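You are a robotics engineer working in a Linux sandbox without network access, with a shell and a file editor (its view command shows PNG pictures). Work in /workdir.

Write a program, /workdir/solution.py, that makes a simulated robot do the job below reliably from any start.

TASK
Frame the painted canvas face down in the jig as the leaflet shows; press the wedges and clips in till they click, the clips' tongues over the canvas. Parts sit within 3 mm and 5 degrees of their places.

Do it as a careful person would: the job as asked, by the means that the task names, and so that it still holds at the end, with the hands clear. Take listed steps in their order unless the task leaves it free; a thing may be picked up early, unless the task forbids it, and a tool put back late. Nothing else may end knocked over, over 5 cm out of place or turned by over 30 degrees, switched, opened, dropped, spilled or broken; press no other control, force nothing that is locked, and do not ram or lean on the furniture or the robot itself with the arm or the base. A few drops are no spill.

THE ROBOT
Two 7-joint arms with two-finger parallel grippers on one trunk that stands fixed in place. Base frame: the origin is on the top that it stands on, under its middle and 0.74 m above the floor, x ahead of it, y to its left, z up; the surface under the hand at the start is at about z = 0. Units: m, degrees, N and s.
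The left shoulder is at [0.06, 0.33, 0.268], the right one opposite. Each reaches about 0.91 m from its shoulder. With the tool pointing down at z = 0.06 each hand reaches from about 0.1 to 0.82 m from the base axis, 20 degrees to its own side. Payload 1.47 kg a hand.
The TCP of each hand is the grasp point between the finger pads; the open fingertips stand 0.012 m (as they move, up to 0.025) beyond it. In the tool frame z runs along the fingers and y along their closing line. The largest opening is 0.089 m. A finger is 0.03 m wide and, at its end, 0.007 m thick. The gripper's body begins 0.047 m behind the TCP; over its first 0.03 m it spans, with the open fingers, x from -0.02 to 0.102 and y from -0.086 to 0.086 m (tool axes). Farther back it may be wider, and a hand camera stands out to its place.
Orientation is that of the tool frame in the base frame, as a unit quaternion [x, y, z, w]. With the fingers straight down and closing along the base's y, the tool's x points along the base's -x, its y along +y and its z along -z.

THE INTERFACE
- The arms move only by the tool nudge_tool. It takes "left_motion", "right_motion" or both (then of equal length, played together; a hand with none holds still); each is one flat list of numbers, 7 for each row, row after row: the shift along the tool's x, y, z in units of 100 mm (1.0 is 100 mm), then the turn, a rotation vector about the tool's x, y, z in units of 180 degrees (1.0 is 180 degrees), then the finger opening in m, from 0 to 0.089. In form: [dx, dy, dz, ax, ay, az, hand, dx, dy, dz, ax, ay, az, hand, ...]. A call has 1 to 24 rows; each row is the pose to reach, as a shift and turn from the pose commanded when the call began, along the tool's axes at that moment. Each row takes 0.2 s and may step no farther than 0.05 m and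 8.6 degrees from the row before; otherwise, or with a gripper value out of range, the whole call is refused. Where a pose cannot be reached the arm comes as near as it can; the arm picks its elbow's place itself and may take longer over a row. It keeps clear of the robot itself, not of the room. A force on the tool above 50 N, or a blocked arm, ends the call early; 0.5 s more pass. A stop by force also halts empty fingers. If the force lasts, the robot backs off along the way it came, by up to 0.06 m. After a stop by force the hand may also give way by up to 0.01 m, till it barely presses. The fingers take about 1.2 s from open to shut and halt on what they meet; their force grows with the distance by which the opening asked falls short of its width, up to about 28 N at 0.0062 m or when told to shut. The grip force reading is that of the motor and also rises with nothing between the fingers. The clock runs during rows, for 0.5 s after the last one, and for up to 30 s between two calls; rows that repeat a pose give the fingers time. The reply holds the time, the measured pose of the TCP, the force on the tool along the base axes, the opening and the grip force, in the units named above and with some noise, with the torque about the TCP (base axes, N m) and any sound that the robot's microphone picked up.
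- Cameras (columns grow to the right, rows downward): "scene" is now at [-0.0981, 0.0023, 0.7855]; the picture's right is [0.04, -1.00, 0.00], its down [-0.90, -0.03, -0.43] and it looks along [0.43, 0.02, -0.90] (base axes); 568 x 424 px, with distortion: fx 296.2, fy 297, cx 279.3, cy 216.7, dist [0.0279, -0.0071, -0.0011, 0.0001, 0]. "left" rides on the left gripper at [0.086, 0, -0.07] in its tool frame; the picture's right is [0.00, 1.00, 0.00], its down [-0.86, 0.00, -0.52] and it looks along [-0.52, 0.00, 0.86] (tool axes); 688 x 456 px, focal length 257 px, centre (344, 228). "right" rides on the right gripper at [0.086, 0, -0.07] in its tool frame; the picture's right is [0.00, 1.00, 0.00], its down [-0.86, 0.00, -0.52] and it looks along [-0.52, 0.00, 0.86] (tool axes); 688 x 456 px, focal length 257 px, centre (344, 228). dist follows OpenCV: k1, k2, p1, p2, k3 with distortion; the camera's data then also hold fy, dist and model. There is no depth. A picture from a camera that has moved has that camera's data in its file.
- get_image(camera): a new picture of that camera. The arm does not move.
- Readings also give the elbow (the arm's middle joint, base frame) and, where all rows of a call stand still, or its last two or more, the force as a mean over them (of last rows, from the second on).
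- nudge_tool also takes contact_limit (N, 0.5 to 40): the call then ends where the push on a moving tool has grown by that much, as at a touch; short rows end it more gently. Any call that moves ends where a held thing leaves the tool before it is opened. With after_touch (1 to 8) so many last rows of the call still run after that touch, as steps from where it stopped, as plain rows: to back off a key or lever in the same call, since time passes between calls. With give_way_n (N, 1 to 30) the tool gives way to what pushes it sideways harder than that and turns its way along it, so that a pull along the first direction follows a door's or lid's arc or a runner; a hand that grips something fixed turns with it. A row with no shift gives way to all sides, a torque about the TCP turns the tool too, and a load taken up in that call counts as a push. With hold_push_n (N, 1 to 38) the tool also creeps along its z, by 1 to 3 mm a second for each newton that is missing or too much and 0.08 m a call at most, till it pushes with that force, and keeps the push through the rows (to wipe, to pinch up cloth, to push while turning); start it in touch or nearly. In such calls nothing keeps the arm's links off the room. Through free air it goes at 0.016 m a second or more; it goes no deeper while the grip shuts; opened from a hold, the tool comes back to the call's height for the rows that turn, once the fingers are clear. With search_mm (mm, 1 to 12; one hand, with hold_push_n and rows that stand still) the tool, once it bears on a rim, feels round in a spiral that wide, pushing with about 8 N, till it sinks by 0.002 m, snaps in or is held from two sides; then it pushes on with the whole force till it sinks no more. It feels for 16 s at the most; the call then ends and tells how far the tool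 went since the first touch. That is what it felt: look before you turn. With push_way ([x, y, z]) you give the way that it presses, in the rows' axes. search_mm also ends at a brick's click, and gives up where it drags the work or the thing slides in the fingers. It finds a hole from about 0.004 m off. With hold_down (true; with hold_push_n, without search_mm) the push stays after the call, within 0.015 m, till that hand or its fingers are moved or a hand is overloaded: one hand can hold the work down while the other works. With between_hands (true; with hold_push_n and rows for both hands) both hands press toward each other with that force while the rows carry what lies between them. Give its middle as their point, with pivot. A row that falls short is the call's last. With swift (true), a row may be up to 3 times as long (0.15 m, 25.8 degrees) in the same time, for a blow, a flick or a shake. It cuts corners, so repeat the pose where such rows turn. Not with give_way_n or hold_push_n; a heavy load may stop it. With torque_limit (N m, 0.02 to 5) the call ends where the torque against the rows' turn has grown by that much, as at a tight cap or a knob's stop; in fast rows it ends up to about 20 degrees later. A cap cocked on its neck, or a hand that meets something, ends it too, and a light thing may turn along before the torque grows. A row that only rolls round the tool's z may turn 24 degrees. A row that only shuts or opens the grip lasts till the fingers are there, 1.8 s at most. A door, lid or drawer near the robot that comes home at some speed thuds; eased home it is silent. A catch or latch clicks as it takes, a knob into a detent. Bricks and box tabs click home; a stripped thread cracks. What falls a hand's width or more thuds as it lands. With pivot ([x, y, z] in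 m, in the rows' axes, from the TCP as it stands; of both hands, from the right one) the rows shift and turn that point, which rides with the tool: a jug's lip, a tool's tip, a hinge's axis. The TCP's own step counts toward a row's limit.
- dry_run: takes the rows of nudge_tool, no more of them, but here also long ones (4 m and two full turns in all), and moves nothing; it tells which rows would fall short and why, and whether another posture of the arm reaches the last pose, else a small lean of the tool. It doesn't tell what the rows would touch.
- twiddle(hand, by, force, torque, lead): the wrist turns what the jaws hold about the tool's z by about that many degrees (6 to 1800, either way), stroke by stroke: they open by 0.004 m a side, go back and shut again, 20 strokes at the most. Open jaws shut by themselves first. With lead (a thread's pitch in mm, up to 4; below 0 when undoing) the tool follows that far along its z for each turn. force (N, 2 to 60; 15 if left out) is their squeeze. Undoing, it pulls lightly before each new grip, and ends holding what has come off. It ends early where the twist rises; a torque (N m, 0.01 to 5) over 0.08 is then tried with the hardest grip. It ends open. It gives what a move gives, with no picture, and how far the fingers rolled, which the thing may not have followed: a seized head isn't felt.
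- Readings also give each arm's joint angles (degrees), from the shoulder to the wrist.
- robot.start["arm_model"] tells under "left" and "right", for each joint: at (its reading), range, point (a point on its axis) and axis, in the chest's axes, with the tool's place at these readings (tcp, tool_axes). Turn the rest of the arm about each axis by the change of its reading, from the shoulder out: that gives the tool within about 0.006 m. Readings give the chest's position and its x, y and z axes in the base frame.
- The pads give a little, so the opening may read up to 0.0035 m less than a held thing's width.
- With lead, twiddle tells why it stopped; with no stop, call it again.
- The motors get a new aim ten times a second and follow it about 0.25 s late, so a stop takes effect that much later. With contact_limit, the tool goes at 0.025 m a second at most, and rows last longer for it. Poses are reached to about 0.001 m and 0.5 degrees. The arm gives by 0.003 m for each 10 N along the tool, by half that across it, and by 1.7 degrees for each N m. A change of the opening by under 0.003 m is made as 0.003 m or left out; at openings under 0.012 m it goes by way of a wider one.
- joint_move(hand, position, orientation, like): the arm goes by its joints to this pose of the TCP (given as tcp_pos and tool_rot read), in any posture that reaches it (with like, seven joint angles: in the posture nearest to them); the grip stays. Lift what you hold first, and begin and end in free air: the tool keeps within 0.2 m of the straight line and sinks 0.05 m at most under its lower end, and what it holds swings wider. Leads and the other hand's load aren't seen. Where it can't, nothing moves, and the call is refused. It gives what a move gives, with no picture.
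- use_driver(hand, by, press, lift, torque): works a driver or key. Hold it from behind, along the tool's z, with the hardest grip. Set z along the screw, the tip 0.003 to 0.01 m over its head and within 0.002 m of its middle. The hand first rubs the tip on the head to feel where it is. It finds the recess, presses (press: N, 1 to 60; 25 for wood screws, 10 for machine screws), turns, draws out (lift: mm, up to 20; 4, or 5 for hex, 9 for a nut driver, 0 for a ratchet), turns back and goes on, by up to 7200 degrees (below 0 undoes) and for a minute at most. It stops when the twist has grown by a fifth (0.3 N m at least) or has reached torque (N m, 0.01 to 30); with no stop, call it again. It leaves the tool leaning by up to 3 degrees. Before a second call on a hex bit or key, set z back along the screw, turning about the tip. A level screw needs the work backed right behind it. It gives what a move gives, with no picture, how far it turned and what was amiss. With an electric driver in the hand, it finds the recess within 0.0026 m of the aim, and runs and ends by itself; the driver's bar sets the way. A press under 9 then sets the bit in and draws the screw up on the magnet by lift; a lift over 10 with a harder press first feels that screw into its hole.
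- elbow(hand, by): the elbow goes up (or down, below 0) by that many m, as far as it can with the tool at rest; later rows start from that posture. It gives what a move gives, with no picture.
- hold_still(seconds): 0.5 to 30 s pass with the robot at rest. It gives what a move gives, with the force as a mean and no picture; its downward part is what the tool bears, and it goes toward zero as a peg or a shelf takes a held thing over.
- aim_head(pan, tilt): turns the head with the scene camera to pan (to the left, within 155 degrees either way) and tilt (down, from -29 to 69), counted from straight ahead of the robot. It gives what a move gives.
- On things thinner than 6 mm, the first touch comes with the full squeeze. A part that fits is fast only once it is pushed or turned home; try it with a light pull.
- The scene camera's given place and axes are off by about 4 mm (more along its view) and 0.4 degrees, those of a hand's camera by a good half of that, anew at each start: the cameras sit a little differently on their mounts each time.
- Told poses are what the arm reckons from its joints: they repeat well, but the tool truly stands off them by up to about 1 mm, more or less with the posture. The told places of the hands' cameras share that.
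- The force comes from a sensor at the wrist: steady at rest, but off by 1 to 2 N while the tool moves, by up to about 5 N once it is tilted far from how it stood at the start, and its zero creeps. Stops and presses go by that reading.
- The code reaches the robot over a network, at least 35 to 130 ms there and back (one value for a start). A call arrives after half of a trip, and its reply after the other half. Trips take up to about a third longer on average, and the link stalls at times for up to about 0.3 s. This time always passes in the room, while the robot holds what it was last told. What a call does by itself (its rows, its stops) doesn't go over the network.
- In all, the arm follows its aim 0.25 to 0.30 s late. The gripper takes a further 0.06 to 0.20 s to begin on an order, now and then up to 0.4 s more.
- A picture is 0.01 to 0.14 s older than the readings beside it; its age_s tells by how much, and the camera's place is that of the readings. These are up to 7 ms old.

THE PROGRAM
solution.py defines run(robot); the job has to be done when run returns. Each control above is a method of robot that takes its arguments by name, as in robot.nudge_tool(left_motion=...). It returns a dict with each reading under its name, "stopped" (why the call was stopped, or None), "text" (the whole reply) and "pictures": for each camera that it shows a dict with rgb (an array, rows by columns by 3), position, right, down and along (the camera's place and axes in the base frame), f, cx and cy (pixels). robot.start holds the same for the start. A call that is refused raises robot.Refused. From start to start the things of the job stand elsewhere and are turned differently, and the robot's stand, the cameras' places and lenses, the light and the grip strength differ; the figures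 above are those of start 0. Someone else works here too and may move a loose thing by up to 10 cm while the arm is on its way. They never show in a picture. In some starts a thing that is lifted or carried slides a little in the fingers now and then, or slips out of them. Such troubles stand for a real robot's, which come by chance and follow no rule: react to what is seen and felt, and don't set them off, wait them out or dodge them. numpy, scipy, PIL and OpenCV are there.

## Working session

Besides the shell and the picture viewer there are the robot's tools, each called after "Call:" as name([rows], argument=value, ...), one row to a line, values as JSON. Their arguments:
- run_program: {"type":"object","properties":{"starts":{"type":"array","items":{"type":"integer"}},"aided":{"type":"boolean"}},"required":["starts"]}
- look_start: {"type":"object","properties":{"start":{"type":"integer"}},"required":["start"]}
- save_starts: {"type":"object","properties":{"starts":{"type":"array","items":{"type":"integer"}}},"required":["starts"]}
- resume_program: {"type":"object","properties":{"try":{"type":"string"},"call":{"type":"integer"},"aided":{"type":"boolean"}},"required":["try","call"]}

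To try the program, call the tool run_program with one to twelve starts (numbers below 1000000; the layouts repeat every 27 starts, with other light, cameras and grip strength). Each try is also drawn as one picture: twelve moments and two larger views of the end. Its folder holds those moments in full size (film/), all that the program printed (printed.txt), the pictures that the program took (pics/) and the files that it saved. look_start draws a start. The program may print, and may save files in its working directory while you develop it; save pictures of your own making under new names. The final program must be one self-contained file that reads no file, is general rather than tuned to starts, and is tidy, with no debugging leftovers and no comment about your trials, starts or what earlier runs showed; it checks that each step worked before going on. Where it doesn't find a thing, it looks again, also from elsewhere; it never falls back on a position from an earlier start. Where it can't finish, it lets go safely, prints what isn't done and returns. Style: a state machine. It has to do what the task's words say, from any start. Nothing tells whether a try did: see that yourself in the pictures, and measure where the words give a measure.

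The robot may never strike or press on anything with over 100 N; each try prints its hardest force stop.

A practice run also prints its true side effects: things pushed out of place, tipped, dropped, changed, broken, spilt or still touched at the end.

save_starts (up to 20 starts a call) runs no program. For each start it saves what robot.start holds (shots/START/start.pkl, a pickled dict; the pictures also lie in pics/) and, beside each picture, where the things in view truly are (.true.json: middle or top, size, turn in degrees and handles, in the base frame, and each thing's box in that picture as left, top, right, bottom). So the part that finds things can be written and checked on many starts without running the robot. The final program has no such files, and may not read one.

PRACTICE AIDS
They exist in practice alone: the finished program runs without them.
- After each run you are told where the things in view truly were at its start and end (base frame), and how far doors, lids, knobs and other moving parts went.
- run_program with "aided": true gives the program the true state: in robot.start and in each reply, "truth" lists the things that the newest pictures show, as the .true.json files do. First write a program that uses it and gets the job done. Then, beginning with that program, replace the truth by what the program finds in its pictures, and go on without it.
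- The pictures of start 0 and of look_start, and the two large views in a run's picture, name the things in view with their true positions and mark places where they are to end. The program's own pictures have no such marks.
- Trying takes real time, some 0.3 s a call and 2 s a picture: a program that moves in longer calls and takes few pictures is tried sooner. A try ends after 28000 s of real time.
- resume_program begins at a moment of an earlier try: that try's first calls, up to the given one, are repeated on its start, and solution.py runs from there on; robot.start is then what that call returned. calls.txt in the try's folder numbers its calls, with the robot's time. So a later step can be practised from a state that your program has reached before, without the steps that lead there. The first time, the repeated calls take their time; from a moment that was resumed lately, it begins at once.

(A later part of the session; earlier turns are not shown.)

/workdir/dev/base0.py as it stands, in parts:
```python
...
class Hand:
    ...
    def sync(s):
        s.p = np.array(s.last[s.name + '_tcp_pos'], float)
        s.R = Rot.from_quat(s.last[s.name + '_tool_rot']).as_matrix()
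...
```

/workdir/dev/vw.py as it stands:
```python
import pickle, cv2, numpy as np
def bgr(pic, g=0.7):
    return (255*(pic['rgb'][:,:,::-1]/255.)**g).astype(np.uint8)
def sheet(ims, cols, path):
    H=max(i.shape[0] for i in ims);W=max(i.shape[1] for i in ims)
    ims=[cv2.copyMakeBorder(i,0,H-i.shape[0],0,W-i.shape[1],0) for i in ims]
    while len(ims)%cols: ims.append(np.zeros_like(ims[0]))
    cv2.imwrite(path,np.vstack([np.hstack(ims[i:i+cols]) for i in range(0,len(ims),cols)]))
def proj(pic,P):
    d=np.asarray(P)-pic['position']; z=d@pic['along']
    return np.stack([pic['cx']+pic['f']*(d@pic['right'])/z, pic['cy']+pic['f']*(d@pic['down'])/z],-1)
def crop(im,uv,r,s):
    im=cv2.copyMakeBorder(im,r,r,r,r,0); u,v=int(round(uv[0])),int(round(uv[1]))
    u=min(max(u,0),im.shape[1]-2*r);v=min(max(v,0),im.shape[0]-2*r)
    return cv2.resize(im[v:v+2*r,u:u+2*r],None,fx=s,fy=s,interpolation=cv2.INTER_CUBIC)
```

View /workdir/pics/m1.png

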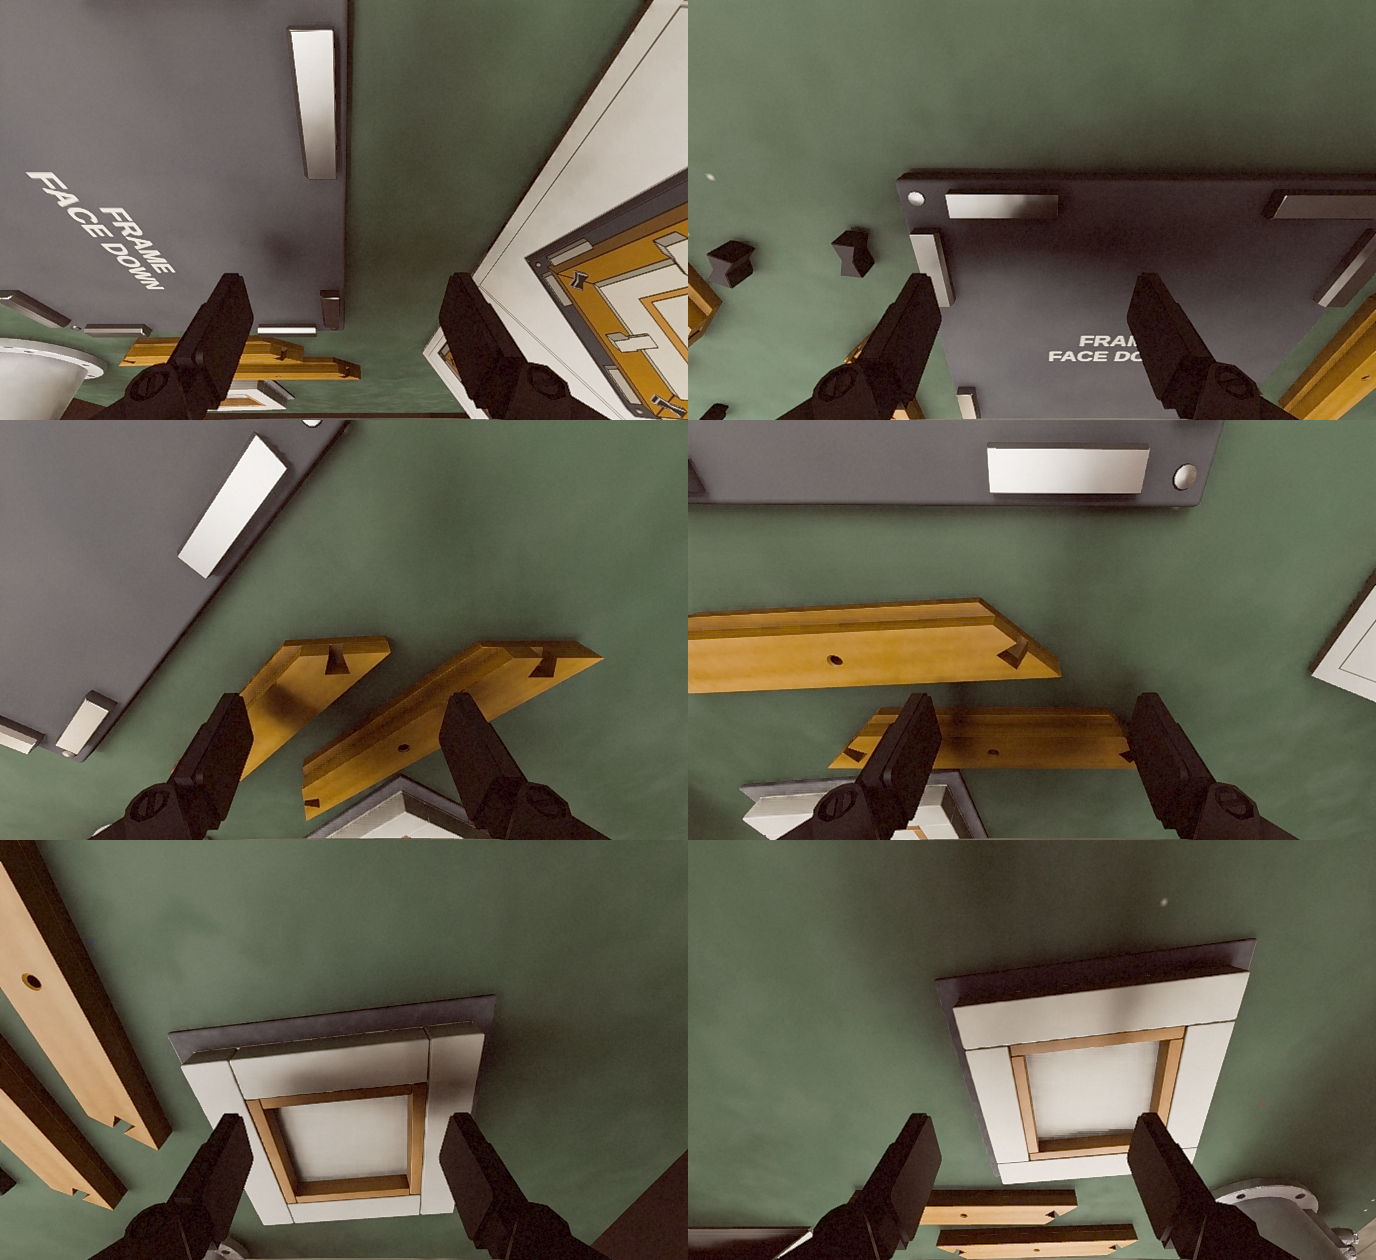

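View /workdir/pics/m2.png

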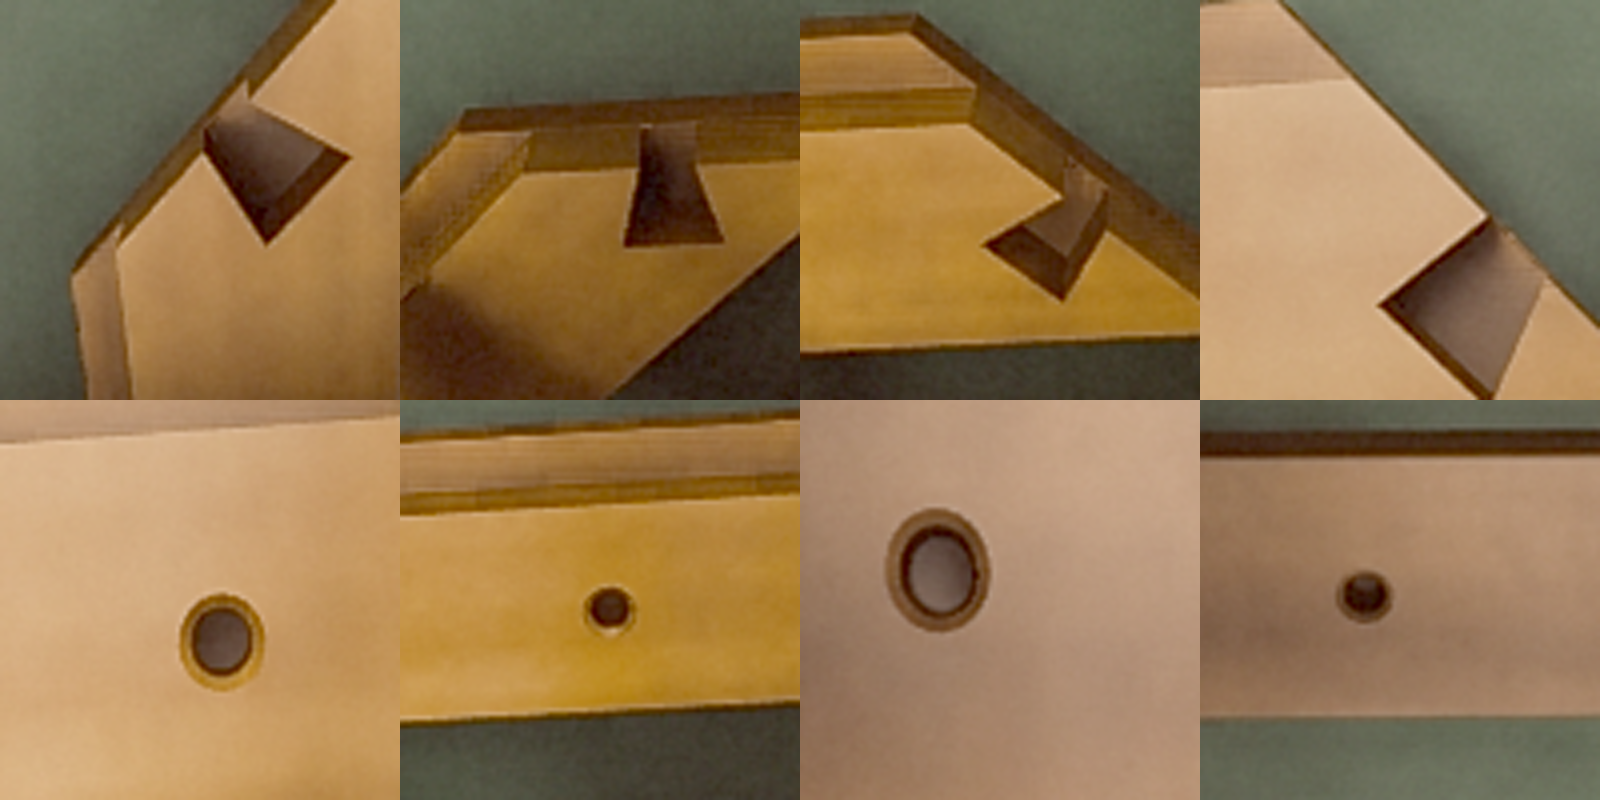

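```bash
cd /workdir/dev && cat > meas.py <<'EOF'
import pickle, cv2, numpy as np
from scipy.spatial import ConvexHull
from scipy.spatial.transform import Rotation as Rot
from scipy.optimize import least_squares
from vw import *
np.set_printoptions(precision=3,suppress=True,linewidth=160)
def prism(o,z0,z1,top=None,T=None):
    o=np.array(o,float);n=len(o);t=o if top is None else np.array(top,float)
    V=np.r_[np.c_[o,np.full(n,z0)],np.c_[t,np.full(n,z1)]]
    if T is not None: V=V@T[:3,:3].T+T[:3,3]
    E=[e for i in range(n) for e in ((i,(i+1)%n),(n+i,n+(i+1)%n),(i,n+i))]
    return V,np.array(E)
def box(x0,x1,y0,y1,z0,z1,T=None): return prism([(x0,y0),(x1,y0),(x1,y1),(x0,y1)],z0,z1,T=T)
def rz(a,x=0,y=0,z=0):
    T=np.eye(4);T[:3,:3]=Rot.from_euler('z',a,degrees=True).as_matrix();T[:3,3]=x,y,z;return T
def ring(x,y,z,r,n=16):
    a=np.arange(n+1)*2*np.pi/n;P=np.c_[x+r*np.cos(a),y+r*np.sin(a),np.full(n+1,z)];return np.stack([P[:-1],P[1:]],1)
def edges(sol,dec): return np.concatenate([V[E] for V,E in sol]+list(dec))
def planes(sol): return [ConvexHull(V).equations for V,E in sol]
def inside(pl,P,eps=0): return np.any([((P@q[:,:3].T+q[:,3])<=eps).all(-1) for q in pl],0)
def sample(sol,dec,step):
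    E=edges(sol,dec);ns=sum(len(e) for _,e in sol);idx=[];fr=[]
    for i,(a,b) in enumerate(E):
        n=max(1,int(np.linalg.norm(b-a)/step)); idx+=[i]*n; fr+=list((np.arange(n)+.5)/n)
    idx=np.array(idx);fr=np.array(fr);P=E[idx,0]+fr[:,None]*(E[idx,1]-E[idx,0]);D=E[idx,1]-E[idx,0];D/=np.linalg.norm(D,axis=1)[:,None]
    a=np.cross(D,[.31,.53,.79]);a/=np.linalg.norm(a,axis=1)[:,None];b=np.cross(D,a);t=(np.arange(36)+.37)*np.pi/18
    occ=inside(planes(sol),P[:,None]+0.1*(np.cos(t)[:,None]*a[:,None]+np.sin(t)[:,None]*b[:,None])).sum(1)
    k=((np.abs(occ-18)>1)&(occ<35))|(idx>=ns)
    return idx[k],fr[k]
def hidden(pl,P,c):
    d=c-P;L=np.linalg.norm(d,axis=1);d=d/L[:,None];h=np.zeros(len(P),bool)
    for q in pl:
        num=-(P@q[:,:3].T+q[:,3]+0.03);den=d@q[:,:3].T;t=num/np.where(np.abs(den)<1e-9,1e-9,den)
        lo=np.where(den<0,t,0).max(1);hi=np.where(den>=0,t,1e9).min(1);h|=np.minimum(hi,L)>lo
    return h
def toolmask(w):
    m=np.zeros((456,688),np.uint8);m[412:]=1
    for s in (-1,1):
        cv2.fillPoly(m,[np.array([(344+s*x,y) for x,y in ((98,268),(130,268),(215,360),(320,440),(320,456),(120,456),(88,320))])],1)
    return m
class View:
    def __init__(s,l):
        p=l['pic'];s.pic=p;s.hand=l['hand'];s.R0=Rot.from_matrix(np.c_[p['right'],p['down'],p['along']]).as_matrix();s.c0=p['position']*1000
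        s.img=cv2.GaussianBlur(np.sqrt(p['rgb'].astype(np.float32)+4),(0,0),0.6);s.mask=toolmask(0);s.tcp=np.array(l['last'][s.hand+'_tcp_pos'])*1000
    def cam(s,k): return s.c0+s.R0@k[:3], s.R0@Rot.from_rotvec(np.radians(k[3:6])).as_matrix()
def pr(cam,P):
    q=(P-cam[0])@cam[1];return np.c_[343.5+257.1*q[:,0]/q[:,2],227.5+257.1*q[:,1]/q[:,2]],q[:,2]
def search(img,uv,n,reach):
    s=np.arange(-reach-1,reach+1.01,0.5);t=np.c_[-n[:,1],n[:,0]];pro=0
    for k in (-1.5,0,1.5):
        q=(uv+k*t)[:,None]+s[None,:,None]*n[:,None];pro=pro+cv2.remap(img,q[...,0].astype(np.float32),q[...,1].astype(np.float32),cv2.INTER_LINEAR,borderMode=cv2.BORDER_REPLICATE)/3
    g=np.linalg.norm(pro[:,2:]-pro[:,:-2],axis=2);s=s[1:-1]
    pk=(g[:,1:-1]>=g[:,:-2])&(g[:,1:-1]>g[:,2:]);sc=pk*np.sqrt(g[:,1:-1])*np.exp(-.5*(s[1:-1]/(0.7*reach))**2);i=sc.argmax(1)+1;r=np.arange(len(uv))
    a,b,c=g[r,i-1],g[r,i],g[r,i+1];return s[i]+0.25*np.clip((a-c)/np.minimum(a-2*b+c,-1e-6),-1,1),b*(sc.max(1)>0)
def fit(model,par,free,views,cal,freecal=False,reaches=(8,6,4,3,2,2),step=2.0,shift=0,minh=-1):
    par=dict(par);cal={k:v.copy() for k,v in cal.items()};sh=np.zeros((len(views),3));hands=sorted({v.hand for v in views}) if freecal else []
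    def unpack(x):
        p=dict(par);p.update(zip(free,x));c=dict(cal);o=len(free)
        for h in hands: c[h]=x[o:o+6];o+=6
        return p,c,(x[o:].reshape(-1,3) if shift else sh)
    def cam(v,c,s): a=v.cam(c[v.hand]);return a[0]+s,a[1]
    for reach in reaches:
        sol,dec=model(par);idx,fr=sample(sol,dec,step);E=edges(sol,dec);P=E[idx,0]+fr[:,None]*(E[idx,1]-E[idx,0]);D=E[idx,1]-E[idx,0];pl=planes(sol);obs=[]
        for v,s in zip(views,sh):
            c=cam(v,cal,s);uv,z=pr(c,P);t=pr(c,P+D*1e-3)[0]-uv;t/=np.linalg.norm(t,axis=1)[:,None]+1e-12
            k=(z>20)&(uv>4).all(1)&(uv<[684,452]).all(1)&~hidden(pl,P,c[0])&(P[:,2]>minh);k[k]=v.mask[uv[k,1].astype(int),uv[k,0].astype(int)]==0
            n=np.c_[-t[k,1],t[k,0]];off,g=search(v.img,uv[k],n,reach);obs.append((k,uv[k]+off[:,None]*n,n,np.clip((g-0.15)/0.8,0,1)))
        def res(x):
            p,c,s=unpack(x);E=edges(*model(p));P=E[idx,0]+fr[:,None]*(E[idx,1]-E[idx,0]);r=[]
            for v,si,(k,q,n,w) in zip(views,s,obs): r.append(((pr(cam(v,c,si),P[k])[0]-q)*n).sum(1)*w)
            return np.concatenate(r+([s.ravel()/shift*0.3] if shift else [])+[(x[:len(free)]-x0[:len(free)])*0.05])
        x0=np.concatenate([[par[f] for f in free]]+[cal[h] for h in hands]+([sh.ravel()] if shift else []))
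        r=least_squares(res,x0,loss='cauchy',f_scale=reach/6,max_nfev=8,diff_step=None);par,cal,sh=unpack(r.x)
    print('med',np.median(np.abs(r.fun[r.fun!=0])).round(3),{k:round(float(par[k]),2) for k in free},{h:cal[h] for h in hands})
    ims=[]
    sol,dec=model(par);idx,fr=sample(sol,dec,step/2);E=edges(sol,dec);P=E[idx,0]+fr[:,None]*(E[idx,1]-E[idx,0]);pl=planes(sol)
    for v,s in zip(views,sh):
        c=cam(v,cal,s);uv,z=pr(c,P);k=(z>20)&~hidden(pl,P,c[0])&(uv>0).all(1)&(uv<[688,456]).all(1);uv=uv[k]
        lo=np.maximum(uv.min(0)-8,0).astype(int);hi=np.minimum(uv.max(0)+8,[688,456]).astype(int);sc=min(560/(hi-lo)[0],420/(hi-lo)[1])
        im=cv2.resize(bgr(v.pic,0.55)[lo[1]:hi[1],lo[0]:hi[0]],None,fx=sc,fy=sc,interpolation=cv2.INTER_CUBIC)
        for q in (uv-lo+.5)*sc: im[min(int(q[1]),im.shape[0]-1),min(int(q[0]),im.shape[1]-1)]=(255,255,0)
        ims.append(im)
    return par,cal,sh,ims
L=pickle.load(open('/workdir/runs/005_start1/log.pkl','rb'))
def V(ids): return [View(L[i]) for i in ids]
EOF
cat > m_jig.py <<'EOF'
from meas import *
def jig(p):
    T=rz(p['a'],p['x'],p['y']);sol=[box(-p['h'],p['h'],-p['h'],p['h'],0,p['t'],T)]
    for k in range(4):
        for s in (-1,1): sol.append(box(p['i'],p['o'],min(s*p['s0'],s*p['s1']),max(s*p['s0'],s*p['s1']),p['t'],p['z'],T@rz(90*k)))
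    return sol,[]
par=dict(x=320,y=-100,a=0,h=124,t=10,i=108,o=120,s0=50,s1=100,z=18)
cal=dict(left=np.zeros(6),right=np.zeros(6))
par,cal,sh,ims=fit(jig,par,['x','y','a','h'],V([0,1,2,3,8,9]),cal,reaches=(12,8,6),step=5)
par,cal,sh,ims=fit(jig,par,list(par),V(list(range(12))+list(range(31,39))),cal,True,step=4,reaches=(6,4,3,2,2))
par,cal,sh,ims=fit(jig,par,list(par),V(list(range(12))+list(range(31,39))),cal,True,step=4,reaches=(2,2),shift=0.1);print(sh.T)
pickle.dump(cal,open('cal1.pkl','wb'))
sheet([ims[i] for i in (4,5,8,10,11,17)],3,'../pics/m1.png')
EOF
time python3 m_jig.py
```

```text
med 0.549 {'x': 317.38, 'y': -100.1, 'a': -0.16, 'h': 122.94} {}
med 0.255 {'x': 317.12, 'y': -100.38, 'a': -0.45, 'h': 123.65, 't': 11.92, 'i': 109.09, 'o': 120.47, 's0': 50.11, 's1': 99.08, 'z': 18.94} {'left': array([ 1.692,  5.408,  1.598,  0.897, -0.254,  0.11 ]), 'right': array([-1.057, -0.725, -2.797, -0.221,  0.   ,  0.442])}
med 0.175 {'x': 317.15, 'y': -100.42, 'a': -0.53, 'h': 123.64, 't': 11.81, 'i': 109.06, 'o': 120.51, 's0': 50.27, 's1': 98.8, 'z': 18.63} {'left': array([ 3.119,  5.311,  1.917,  0.93 , -0.572,  0.053]), 'right': array([-0.908, -0.948, -2.502, -0.224, -0.039,  0.527])}
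[[-0.     0.051  0.058  0.002 -0.033 -0.023 -0.147  0.036 -0.029 -0.116  0.034  0.079 -0.91  -0.042  0.025  1.215 -0.223  0.087 -0.046  0.42 ]
 [-0.402 -0.276 -0.397 -0.106  0.029  0.301 -0.507  0.244  0.077 -0.36  -0.003  0.159  0.619  0.07  -0.022 -0.222  0.029  0.448 -0.008 -0.102]
 [-0.004 -0.164 -0.405 -0.286  0.07   0.226 -0.148  0.02   0.185 -0.098  0.992  0.133 -0.112 -2.214  0.361  0.078 -0.017  0.016 -0.092  0.335]]
real	0m8.288s
user	0m9.526s
sys	0m0.534s
```

View /workdir/pics/m1.png

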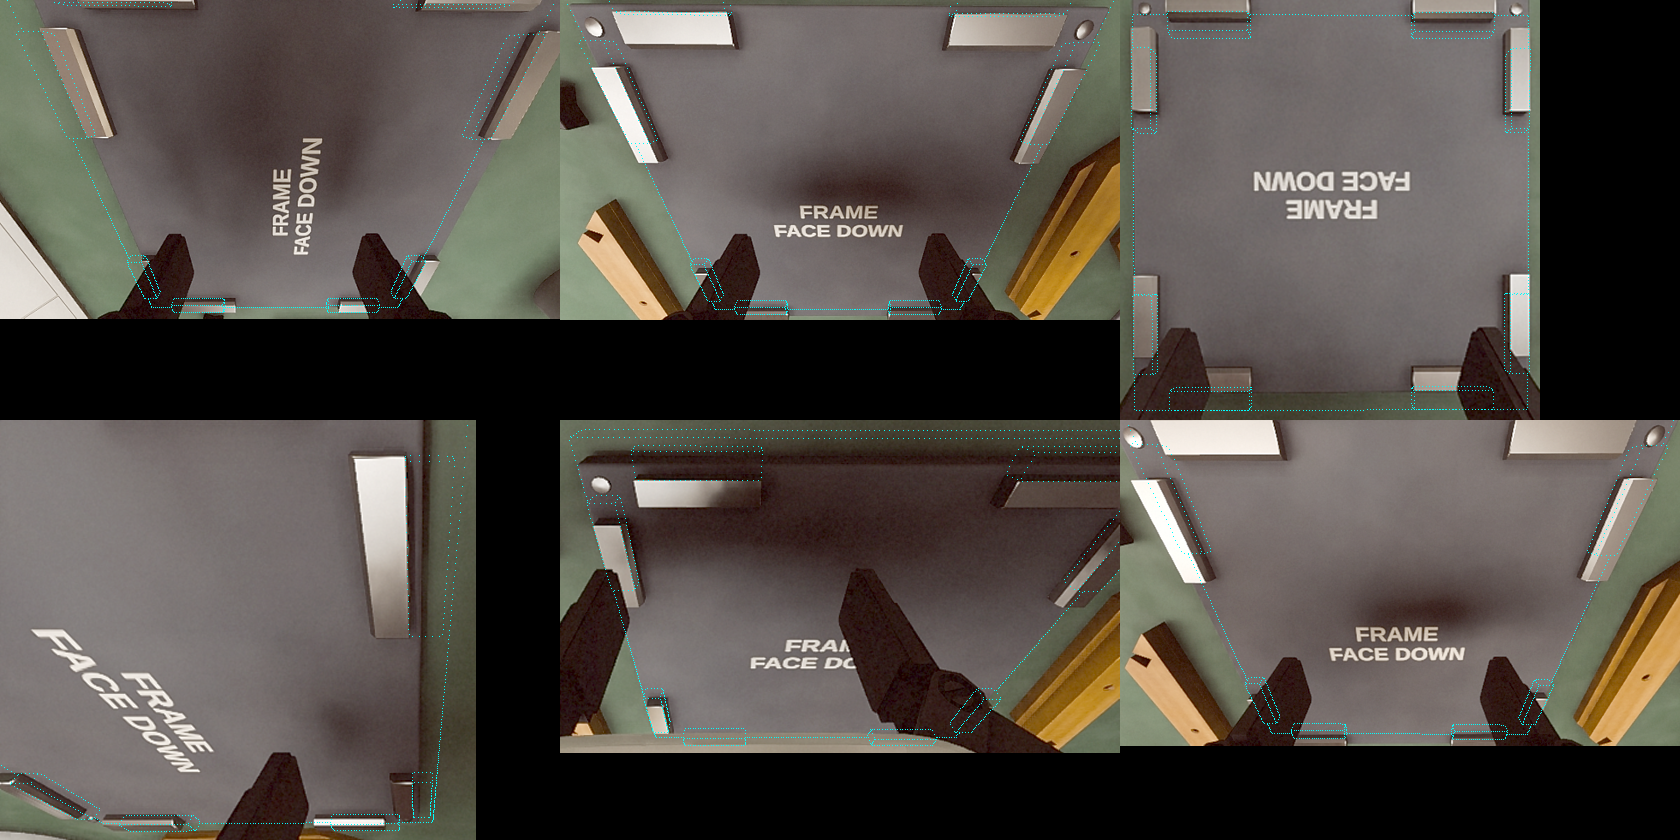

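```bash
cd /workdir/dev && sed -i 's/x=320,y=-100,a=0,h=124,t=10/x=305,y=-100,a=0,h=124,t=10/' m_jig.py && python3 m_jig.py
```

```text
med 0.694 {'x': 305.53, 'y': -100.17, 'a': -0.07, 'h': 122.8} {}
med 0.349 {'x': 305.53, 'y': -100.38, 'a': -0.28, 'h': 124.2, 't': 10.74, 'i': 109.05, 'o': 120.57, 's0': 50.08, 's1': 99.75, 'z': 18.76} {'left': array([ 2.702, -0.294,  4.215,  0.142, -0.103,  0.375]), 'right': array([-1.308, -0.374, -2.709, -0.094,  0.077,  0.285])}
med 0.253 {'x': 305.67, 'y': -100.56, 'a': -0.35, 'h': 123.96, 't': 11.5, 'i': 109.07, 'o': 120.51, 's0': 49.94, 's1': 99.7, 'z': 19.19} {'left': array([ 3.204, -0.487,  3.936,  0.072, -0.2  ,  0.416]), 'right': array([-1.155, -0.623, -2.936, -0.205,  0.039,  0.362])}
[[-0.016  0.08   0.259 -0.07  -0.218 -0.022 -0.167 -0.21  -0.298 -0.21   0.033 -0.009  0.111  0.988  0.497  1.042  1.296  0.1    0.597  0.012]
 [-0.553 -0.383 -0.557 -0.355  0.065  0.015 -0.342  0.05  -0.128 -0.234  0.018  0.078  0.009 -0.062 -0.002 -0.28   0.003  0.131  0.487  0.095]
 [ 0.101 -0.028 -0.063 -0.254 -0.033  0.112 -0.055  0.018  0.489 -0.029  0.823  0.241  0.007 -0.146  0.353  0.494  0.645  0.184 -0.049 -0.04 ]]
```

View /workdir/pics/m1.png

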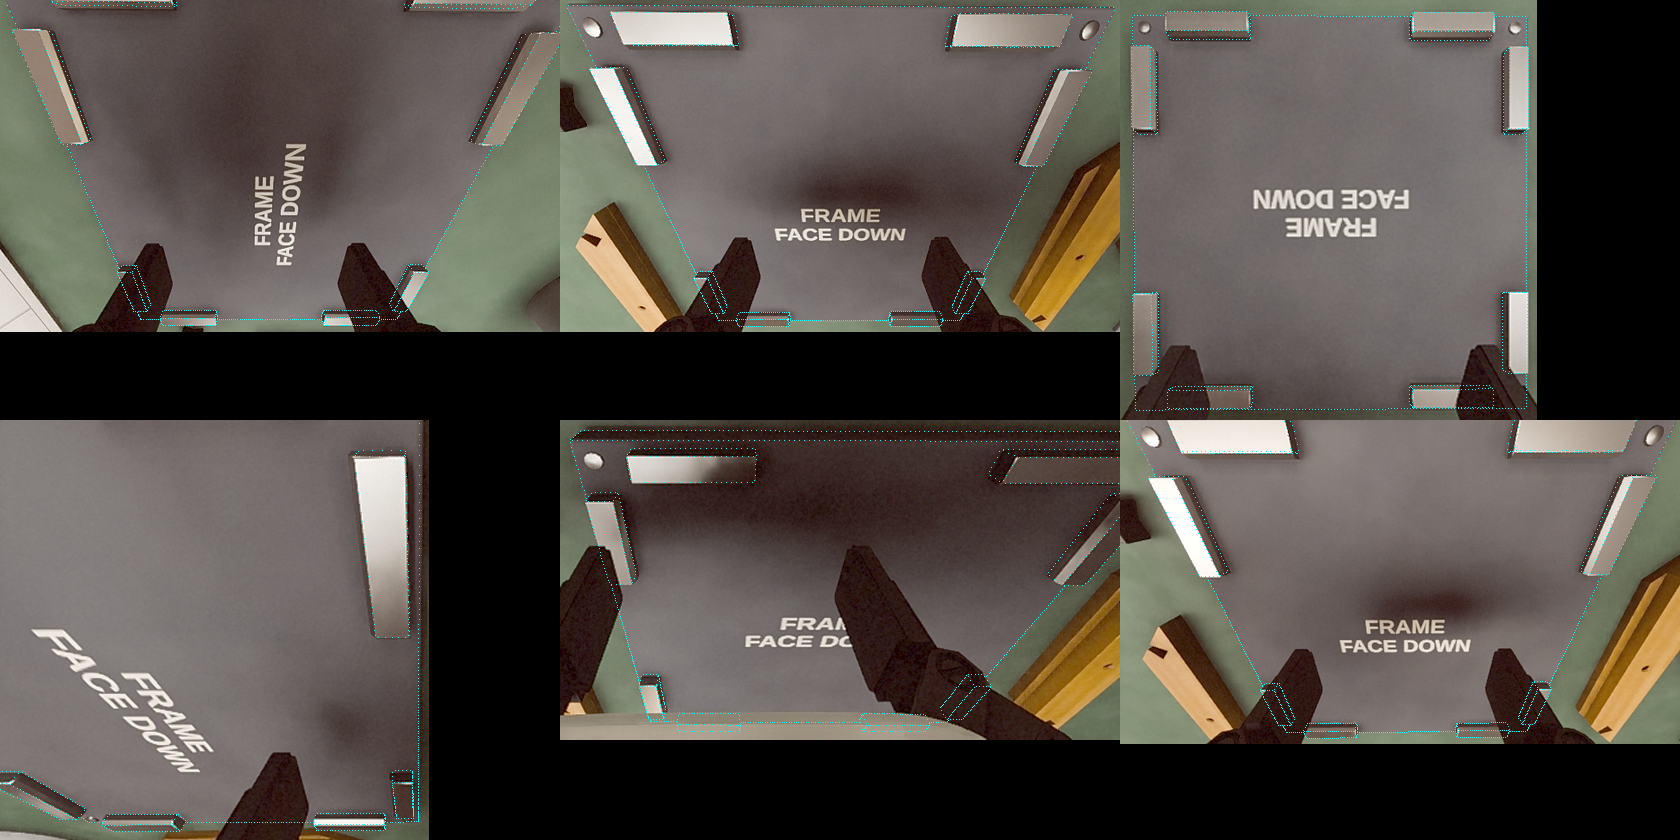

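```bash
cd /workdir/dev && python3 -c "
from vw import *
L=pickle.load(open('../runs/005_start1/log.pkl','rb'))
ims=[crop(bgr(L[i]['pic'],0.5),uv,r,400/2/r) for i,uv,r in ((10,(315,35),35),(10,(328,305),25),(10,(25,305),35),(11,(965-688,400),25),(11,(925-688,245),30),(11,(1285-688,205),30),(13,(97,720-420),35),(14,(1140-688,50),40))]
sheet(ims,4,'../pics/m2.png')
"
```

```text
(no output)
```

View /workdir/pics/m2.png

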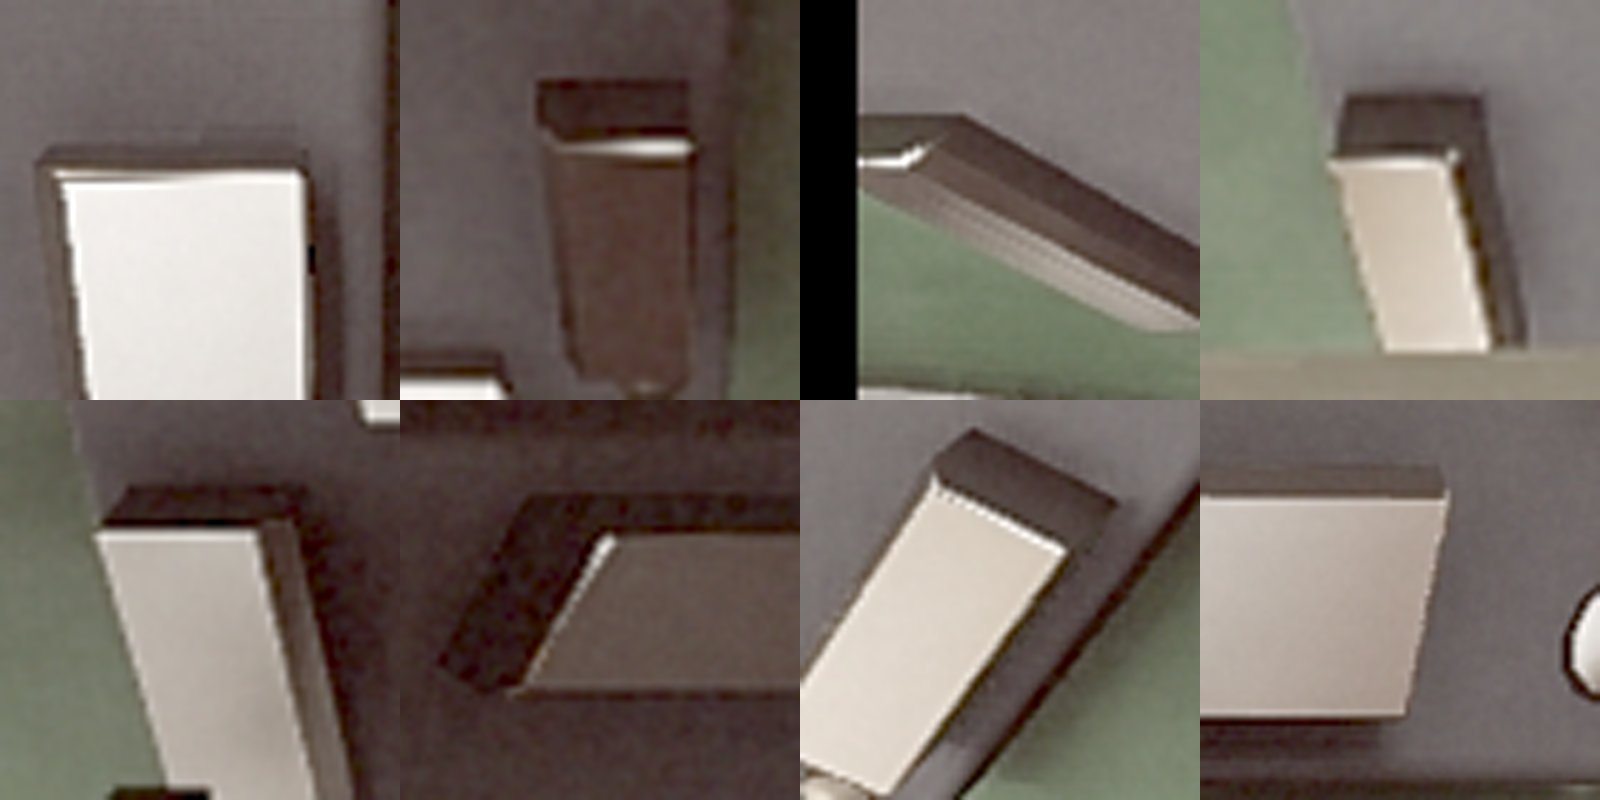

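```bash
cd /workdir/dev && cat > m_all.py <<'EOF'
from meas import *
def jig(p):
    T=rz(p['a'],p['x'],p['y']);sol=[box(-p['h'],p['h'],-p['h'],p['h'],0,p['t'],T)]
    X=np.eye(4)[:,[0,2,1,3]]
    for k in range(4):
        for s in (-1,1): sol.append(prism([(p['i'],p['t']),(p['o'],p['t']),(p['o'],p['z']),(p['i2'],p['z']),(p['i'],p['z2'])],min(s*p['s0'],s*p['s1']),max(s*p['s0'],s*p['s1']),T=T@rz(90*k)@X))
    return sol,[]
par=dict(x=305.6,y=-100.4,a=-.3,h=124,t=11,i=107.5,i2=109.5,o=120.5,s0=50,s1=100,z=19,z2=17)
cal=pickle.load(open('cal1.pkl','rb'))
par,cal,sh,ims=fit(jig,par,list(par),V(list(range(12))+list(range(31,39))),cal,True,step=4,reaches=(3,2,2,1.5,1.5),shift=0.3,minh=1);print(sh.T)
out=[ims[10]]
def mold(p):
    T=rz(p['a'],p['x'],p['y']);h=p['h'];C=np.array([h,0]);m=np.array([-1,1])/2**.5;n=np.array([-1,-1])/2**.5
    A=C+(p['s']-p['na'])*m;B=C+(p['s']-p['nb'])*m+p['d']*n;Cc=C+(p['s']+p['nb'])*m+p['d']*n;D=C+(p['s']+p['na'])*m;f=np.array([-1,1])
    tr=lambda w:[(h,0),(h-w,w),(w-h,w),(-h,0)];I=np.array([h-p['wt'],p['wt']]);F=np.array([B[0],0])
    sol=[prism(tr(p['w']),0,p['lip'],T=T),prism(tr(p['wt']),p['lip'],p['pz'],T=T)]
    for o in ([C,A,B,F],[C*f,A*f,B*f,F*f],[F,B,Cc,Cc*f,B*f,F*f],[Cc,D,I,I*f,D*f,Cc*f]): sol.append(prism(o,p['pz'],p['z'],T=T))
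    c=T@[0,p['hy'],0,1]
    return sol,[ring(c[0],c[1],p['z'],p['r1']),ring(c[0],c[1],p['z']-1,p['r2'])]
pm=dict(x=277,y=-304.5,a=3,h=107,w=37,wt=30,lip=7,pz=9,z=17,s=24,na=3.3,nb=6.3,d=11,hy=15,r1=3.6,r2=2.6)
pm,_,sh,ims=fit(mold,pm,['x','y','a'],V(range(12,19)),cal,reaches=(6,4),minh=1)
pm,_,sh,ims=fit(mold,pm,list(pm),V(range(12,19)),cal,step=1.5,reaches=(6,4,3,2,1.5),shift=0.5,minh=1);print(sh.T)
out+=[ims[0],ims[1],ims[3]]
def wedge(p):
    T=rz(p['a'],p['x'],p['y'])
    return [prism([(0,-p['na']),(s*p['l'],-p['nb']),(s*p['l'],p['nb']),(0,p['na'])],0,p['z'],T=T) for s in (-1,1)],[]
for a in (-32,-122):
  pw=dict(x=378,y=133,a=a,l=11,na=3,nb=6,z=15)
  pw,_,sh,ims=fit(wedge,pw,list(pw),V(range(39,45)),cal,step=1,reaches=(6,4,3,2,1.5),shift=0.5,minh=1);print(sh.T)
  out+=[ims[1]]
def clip(p):
    X=np.eye(4);X[:3,:3]=Rot.from_euler('x',p['sg']*90,degrees=True).as_matrix();T=rz(p['a'],p['x'],p['y'],p['w']/2)@X
    o=lambda r:[(r*np.cos(t),r*np.sin(t)) for t in (np.arange(4))*np.pi/2+p['ph']]
    return [box(-p['b0'],p['b1'],-p['w']/2,p['w']/2,0,p['h'],T),box(p['b1'],p['tl'],-p['w']/2,p['w']/2,p['t0'],p['t1'],T),prism(o(p['r']),-p['pl'],0,T=T),prism(o(p['r0']),-p['pe'],-p['pl'],o(p['r']),T=T)],[]
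for sg in (1,-1):
  pc=dict(x=336-10*np.cos(np.radians(237)),y=426-10*np.sin(np.radians(237)),a=237,sg=sg,w=16,b0=7,b1=7,h=12,tl=29,t0=8,t1=11,r=2.4,r0=1.2,pl=6,pe=8,ph=0)
  for a in (57,237):
    q=dict(pc,a=a,x=336-11*np.cos(np.radians(a))-sg*2*np.sin(np.radians(a)),y=426-11*np.sin(np.radians(a))+sg*2*np.cos(np.radians(a)))
    q,_,sh,ims=fit(clip,q,['x','y','a'],V(range(45,51)),cal,step=1,reaches=(8,6,4),minh=1)
    q,_,sh,ims=fit(clip,q,[k for k in q if k not in('sg','ph')],V(range(45,51)),cal,step=1,reaches=(6,4,3,2,1.5),shift=0.5,minh=1)
    out+=[ims[1]]
def canv(p):
    T=rz(p['a'],p['x'],p['y']);h=p['h'];i=p['i'];b=p['b']
    sol=[box(-h,h,-h,h,4,p['f'],T)]+[prism([(h,-h),(h,h),(i,i),(i,-i)],p['f'],p['z'],T=T@rz(90*k)) for k in range(4)]
    P=np.array([(b,b,p['z']),(-b,b,p['z']),(-b,-b,p['z']),(b,-b,p['z']),(b,b,p['z'])])@T[:3,:3].T+T[:3,3]
    return sol,[np.stack([P[:-1],P[1:]],1)]
pc=dict(x=240,y=-494,a=-83,h=76,i=40,b=47,f=5,z=21)
pc,_,sh,ims=fit(canv,pc,list(pc),V(range(19,23)),cal,step=3,reaches=(8,6,4,3,2,1.5),shift=0.5,minh=1);out+=[ims[0]]
def block(p):
    T=rz(p['a'],p['x'],p['y']);cs=[T@[x,0,0,1] for x in (-p['h2'],-p['h1'],p['h1'],p['h2'])]
    return [box(-p['l'],p['l'],-p['w'],p['w'],0,p['z'],T)],[ring(c[0],c[1],p['z']-dz,r) for c in cs for dz,r in((0,p['r1']),(1,p['r2']))]
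pb=dict(x=350,y=320,a=0,l=100,w=20,z=14,h1=25,h2=75,r1=4,r2=3)
pb,_,sh,ims=fit(block,pb,list(pb),V([51,52,48,50]),cal,step=1.5,reaches=(6,4,3,2,1.5),shift=0.5,minh=1);out+=[ims[1]]
sheet([cv2.resize(i,None,fx=.8,fy=.8,interpolation=cv2.INTER_AREA) for i in out],4,'../pics/m1.png')
pickle.dump(cal,open('cal2.pkl','wb'))
EOF
python3 m_all.py
```

```text
med 0.163 {'x': 305.65, 'y': -100.57, 'a': -0.32, 'h': 123.58, 't': 12.22, 'i': 107.22, 'i2': 109.02, 'o': 120.52, 's0': 49.86, 's1': 99.7, 'z': 19.12, 'z2': 16.34} {'left': array([ 3.3  , -0.347,  3.999,  0.065, -0.205,  0.389]), 'right': array([-1.388, -0.777, -2.961, -0.242,  0.089,  0.354])}
[[ 0.012  0.115  0.175 -0.136 -0.299 -0.125 -0.161 -0.18  -0.306 -0.234  0.163 -0.165  0.605  1.082  0.652  1.053  1.269  0.796  0.671  0.127]
 [-0.479 -0.273 -0.663 -0.303  0.225  0.058  0.359  0.058 -0.121 -0.178  0.013  0.09   0.074 -0.287 -0.04  -0.075  0.102  0.206  0.436  0.052]
 [ 0.071  0.051 -0.379 -0.559 -0.085  0.021 -0.05   0.062  0.314 -0.174  0.836  0.071 -0.061 -0.265  0.105  0.529  0.512  0.167 -0.15  -0.142]]
med 0.408 {'x': 277.38, 'y': -305.26, 'a': 3.11} {}
med 0.118 {'x': 277.84, 'y': -305.17, 'a': 3.09, 'h': 106.54, 'w': 36.85, 'wt': 30.01, 'lip': 7.04, 'pz': 7.28, 'z': 17.17, 's': 25.5, 'na': 3.27, 'nb': 6.2, 'd': 11.28, 'hy': 15.61, 'r1': 3.18, 'r2': 2.6} {}
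[[ 0.125  0.037  0.07  -0.145 -0.215  0.37  -0.141]
 [-0.021 -0.207  0.067  0.183  0.407 -0.139 -0.125]
 [ 0.062 -0.23   0.392  0.082 -0.039  0.028 -0.196]]
med 0.182 {'x': 377.67, 'y': 131.95, 'a': -32.3, 'l': 10.66, 'na': 2.4, 'nb': 5.97, 'z': 15.76} {}
[[-0.161  0.589  0.184  0.115 -1.198 -0.263]
 [-0.825  0.065 -0.171  0.228 -0.019  0.1  ]
 [ 0.604 -0.829  0.33   0.158 -0.305 -0.751]]
med 0.063 {'x': 377.92, 'y': 132.18, 'a': -127.43, 'l': 9.14, 'na': 2.6, 'nb': 6.37, 'z': 14.44} {}
[[ 0.201  0.144 -0.239  0.205 -0.262 -0.094]
 [-1.047 -0.152 -0.941  0.134  0.722  0.146]
 [ 0.098 -0.052  0.026  0.004 -0.063 -0.009]]
med 0.472 {'x': 329.75, 'y': 416.57, 'a': 63.47} {}
med 0.145 {'x': 329.93, 'y': 415.54, 'a': 69.84, 'w': 14.18, 'b0': 6.28, 'b1': 6.52, 'h': 12.74, 'tl': 27.08, 't0': 10.68, 't1': 11.12, 'r': 2.02, 'r0': 1.17, 'pl': 4.64, 'pe': 8.08} {}
med 0.658 {'x': 343.39, 'y': 434.51, 'a': 238.12} {}
med 0.119 {'x': 342.99, 'y': 434.18, 'a': 237.04, 'w': 14.68, 'b0': 8.01, 'b1': 6.79, 'h': 11.97, 'tl': 24.14, 't0': 7.02, 't1': 9.52, 'r': 2.48, 'r0': 1.59, 'pl': 5.42, 'pe': 5.28} {}
med 0.311 {'x': 334.38, 'y': 415.41, 'a': 66.05} {}
med 0.071 {'x': 333.27, 'y': 415.42, 'a': 63.89, 'w': 15.41, 'b0': 8.84, 'b1': 6.96, 'h': 10.95, 'tl': 27.6, 't0': 8.27, 't1': 10.88, 'r': 2.25, 'r0': 1.22, 'pl': 7.89, 'pe': 8.68} {}
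med 0.49 {'x': 339.35, 'y': 435.59, 'a': 239.43} {}
med 0.102 {'x': 337.84, 'y': 435.75, 'a': 234.19, 'w': 17.18, 'b0': 8.38, 'b1': 5.11, 'h': 11.93, 'tl': 25.96, 't0': 10.24, 't1': 14.14, 'r': 1.64, 'r0': 0.33, 'pl': 5.22, 'pe': 6.09} {}
med 0.193 {'x': 239.05, 'y': -493.17, 'a': -83.24, 'h': 76.19, 'i': 42.54, 'b': 50.77, 'f': 5.62, 'z': 18.28} {}Traceback (most recent call last):
  File "/workdir/dev/m_all.py", line 53, in <module>
    pb,_,sh,ims=fit(block,pb,list(pb),V([51,52,48,50]),cal,step=1.5,reaches=(6,4,3,2,1.5),shift=0.5,minh=1);out+=[ims[1]]
                ~~~^^^^^^^^^^^^^^^^^^^^^^^^^^^^^^^^^^^^^^^^^^^^^^^^^^^^^^^^^^^^^^^^^^^^^^^^^^^^^^^^^^^^^^^^
  File "/workdir/dev/meas.py", line 67, in fit
    n=np.c_[-t[k,1],t[k,0]];off,g=search(v.img,uv[k],n,reach);obs.append((k,uv[k]+off[:,None]*n,n,np.clip((g-0.15)/0.8,0,1)))
                                  ~~~~~~^^^^^^^^^^^^^^^^^^^^^
  File "/workdir/dev/meas.py", line 51, in search
    q=(uv+k*t)[:,None]+s[None,:,None]*n[:,None];pro=pro+cv2.remap(img,q[...,0].astype(np.float32),q[...,1].astype(np.float32),cv2.INTER_LINEAR,borderMode=cv2.BORDER_REPLICATE)/3
                                                        ~~~~~~~~~^^^^^^^^^^^^^^^^^^^^^^^^^^^^^^^^^^^^^^^^^^^^^^^^^^^^^^^^^^^^^^^^^^^^^^^^^^^^^^^^^^^^^^^^^^^^^^^^^^^^^^^^^^^^^^
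cv2.error: OpenCV(4.12.0) /io/opencv/modules/imgproc/src/imgwarp.cpp:1703: error: (-215:Assertion failed) !_map1.empty() in function 'remap'
```

View /workdir/pics/m1.png

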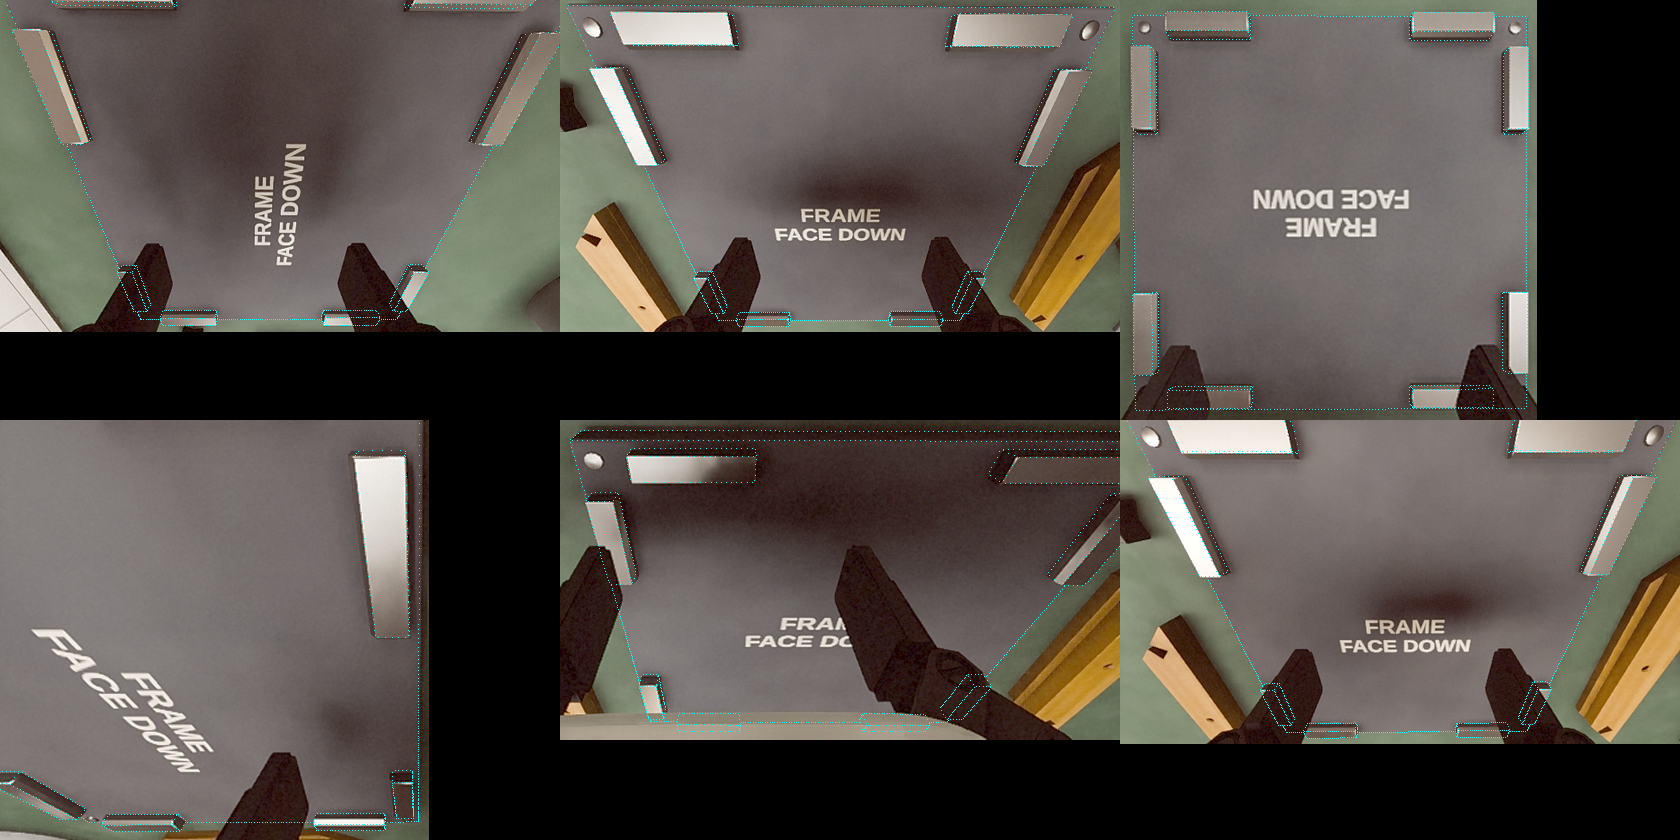

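```bash
cd /workdir/dev && cat > m_o.py <<'EOF'
from meas import *
cal=dict(left=np.array([3.3,-0.347,3.999,0.065,-0.205,0.389]),right=np.array([-1.388,-0.777,-2.961,-0.242,0.089,0.354]))
pickle.dump(cal,open('cal2.pkl','wb'))
def ortho(i,x,y,z,a,r=21,s=10):
    v=View(L[i]);g=(np.arange(2*r*s)+.5)/s-r;X,Y=np.meshgrid(g,-g);T=rz(a,x,y,z)
    P=np.c_[X.ravel(),Y.ravel(),0*X.ravel()]@T[:3,:3].T+T[:3,3];uv=pr(v.cam(cal[v.hand]),P)[0].astype(np.float32).reshape(len(g),len(g),2)
    im=cv2.remap(bgr(v.pic,.6),uv[...,0],uv[...,1],cv2.INTER_CUBIC)
    for k in range(-20,21,5):
        for j in range(-20,21,5): cv2.circle(im,((r+k)*s,(r+j)*s),2 if k==0 and j==0 else 1,(255,255,0),-1)
    return im
if __name__=='__main__':
  sheet([ortho(39,377.8,132.2,15,-122),ortho(42,377.8,132.2,15,-122),ortho(49,336,426,16,57),ortho(47,336,426,16,57),ortho(15,365,-285,17,3),ortho(16,277,-289,17,3),ortho(51,375,320,14,0),ortho(20,275,-498,21,-83.2,42,5)],4,'../pics/m1.png')
EOF
python3 m_o.py
```

```text
(no output)
```

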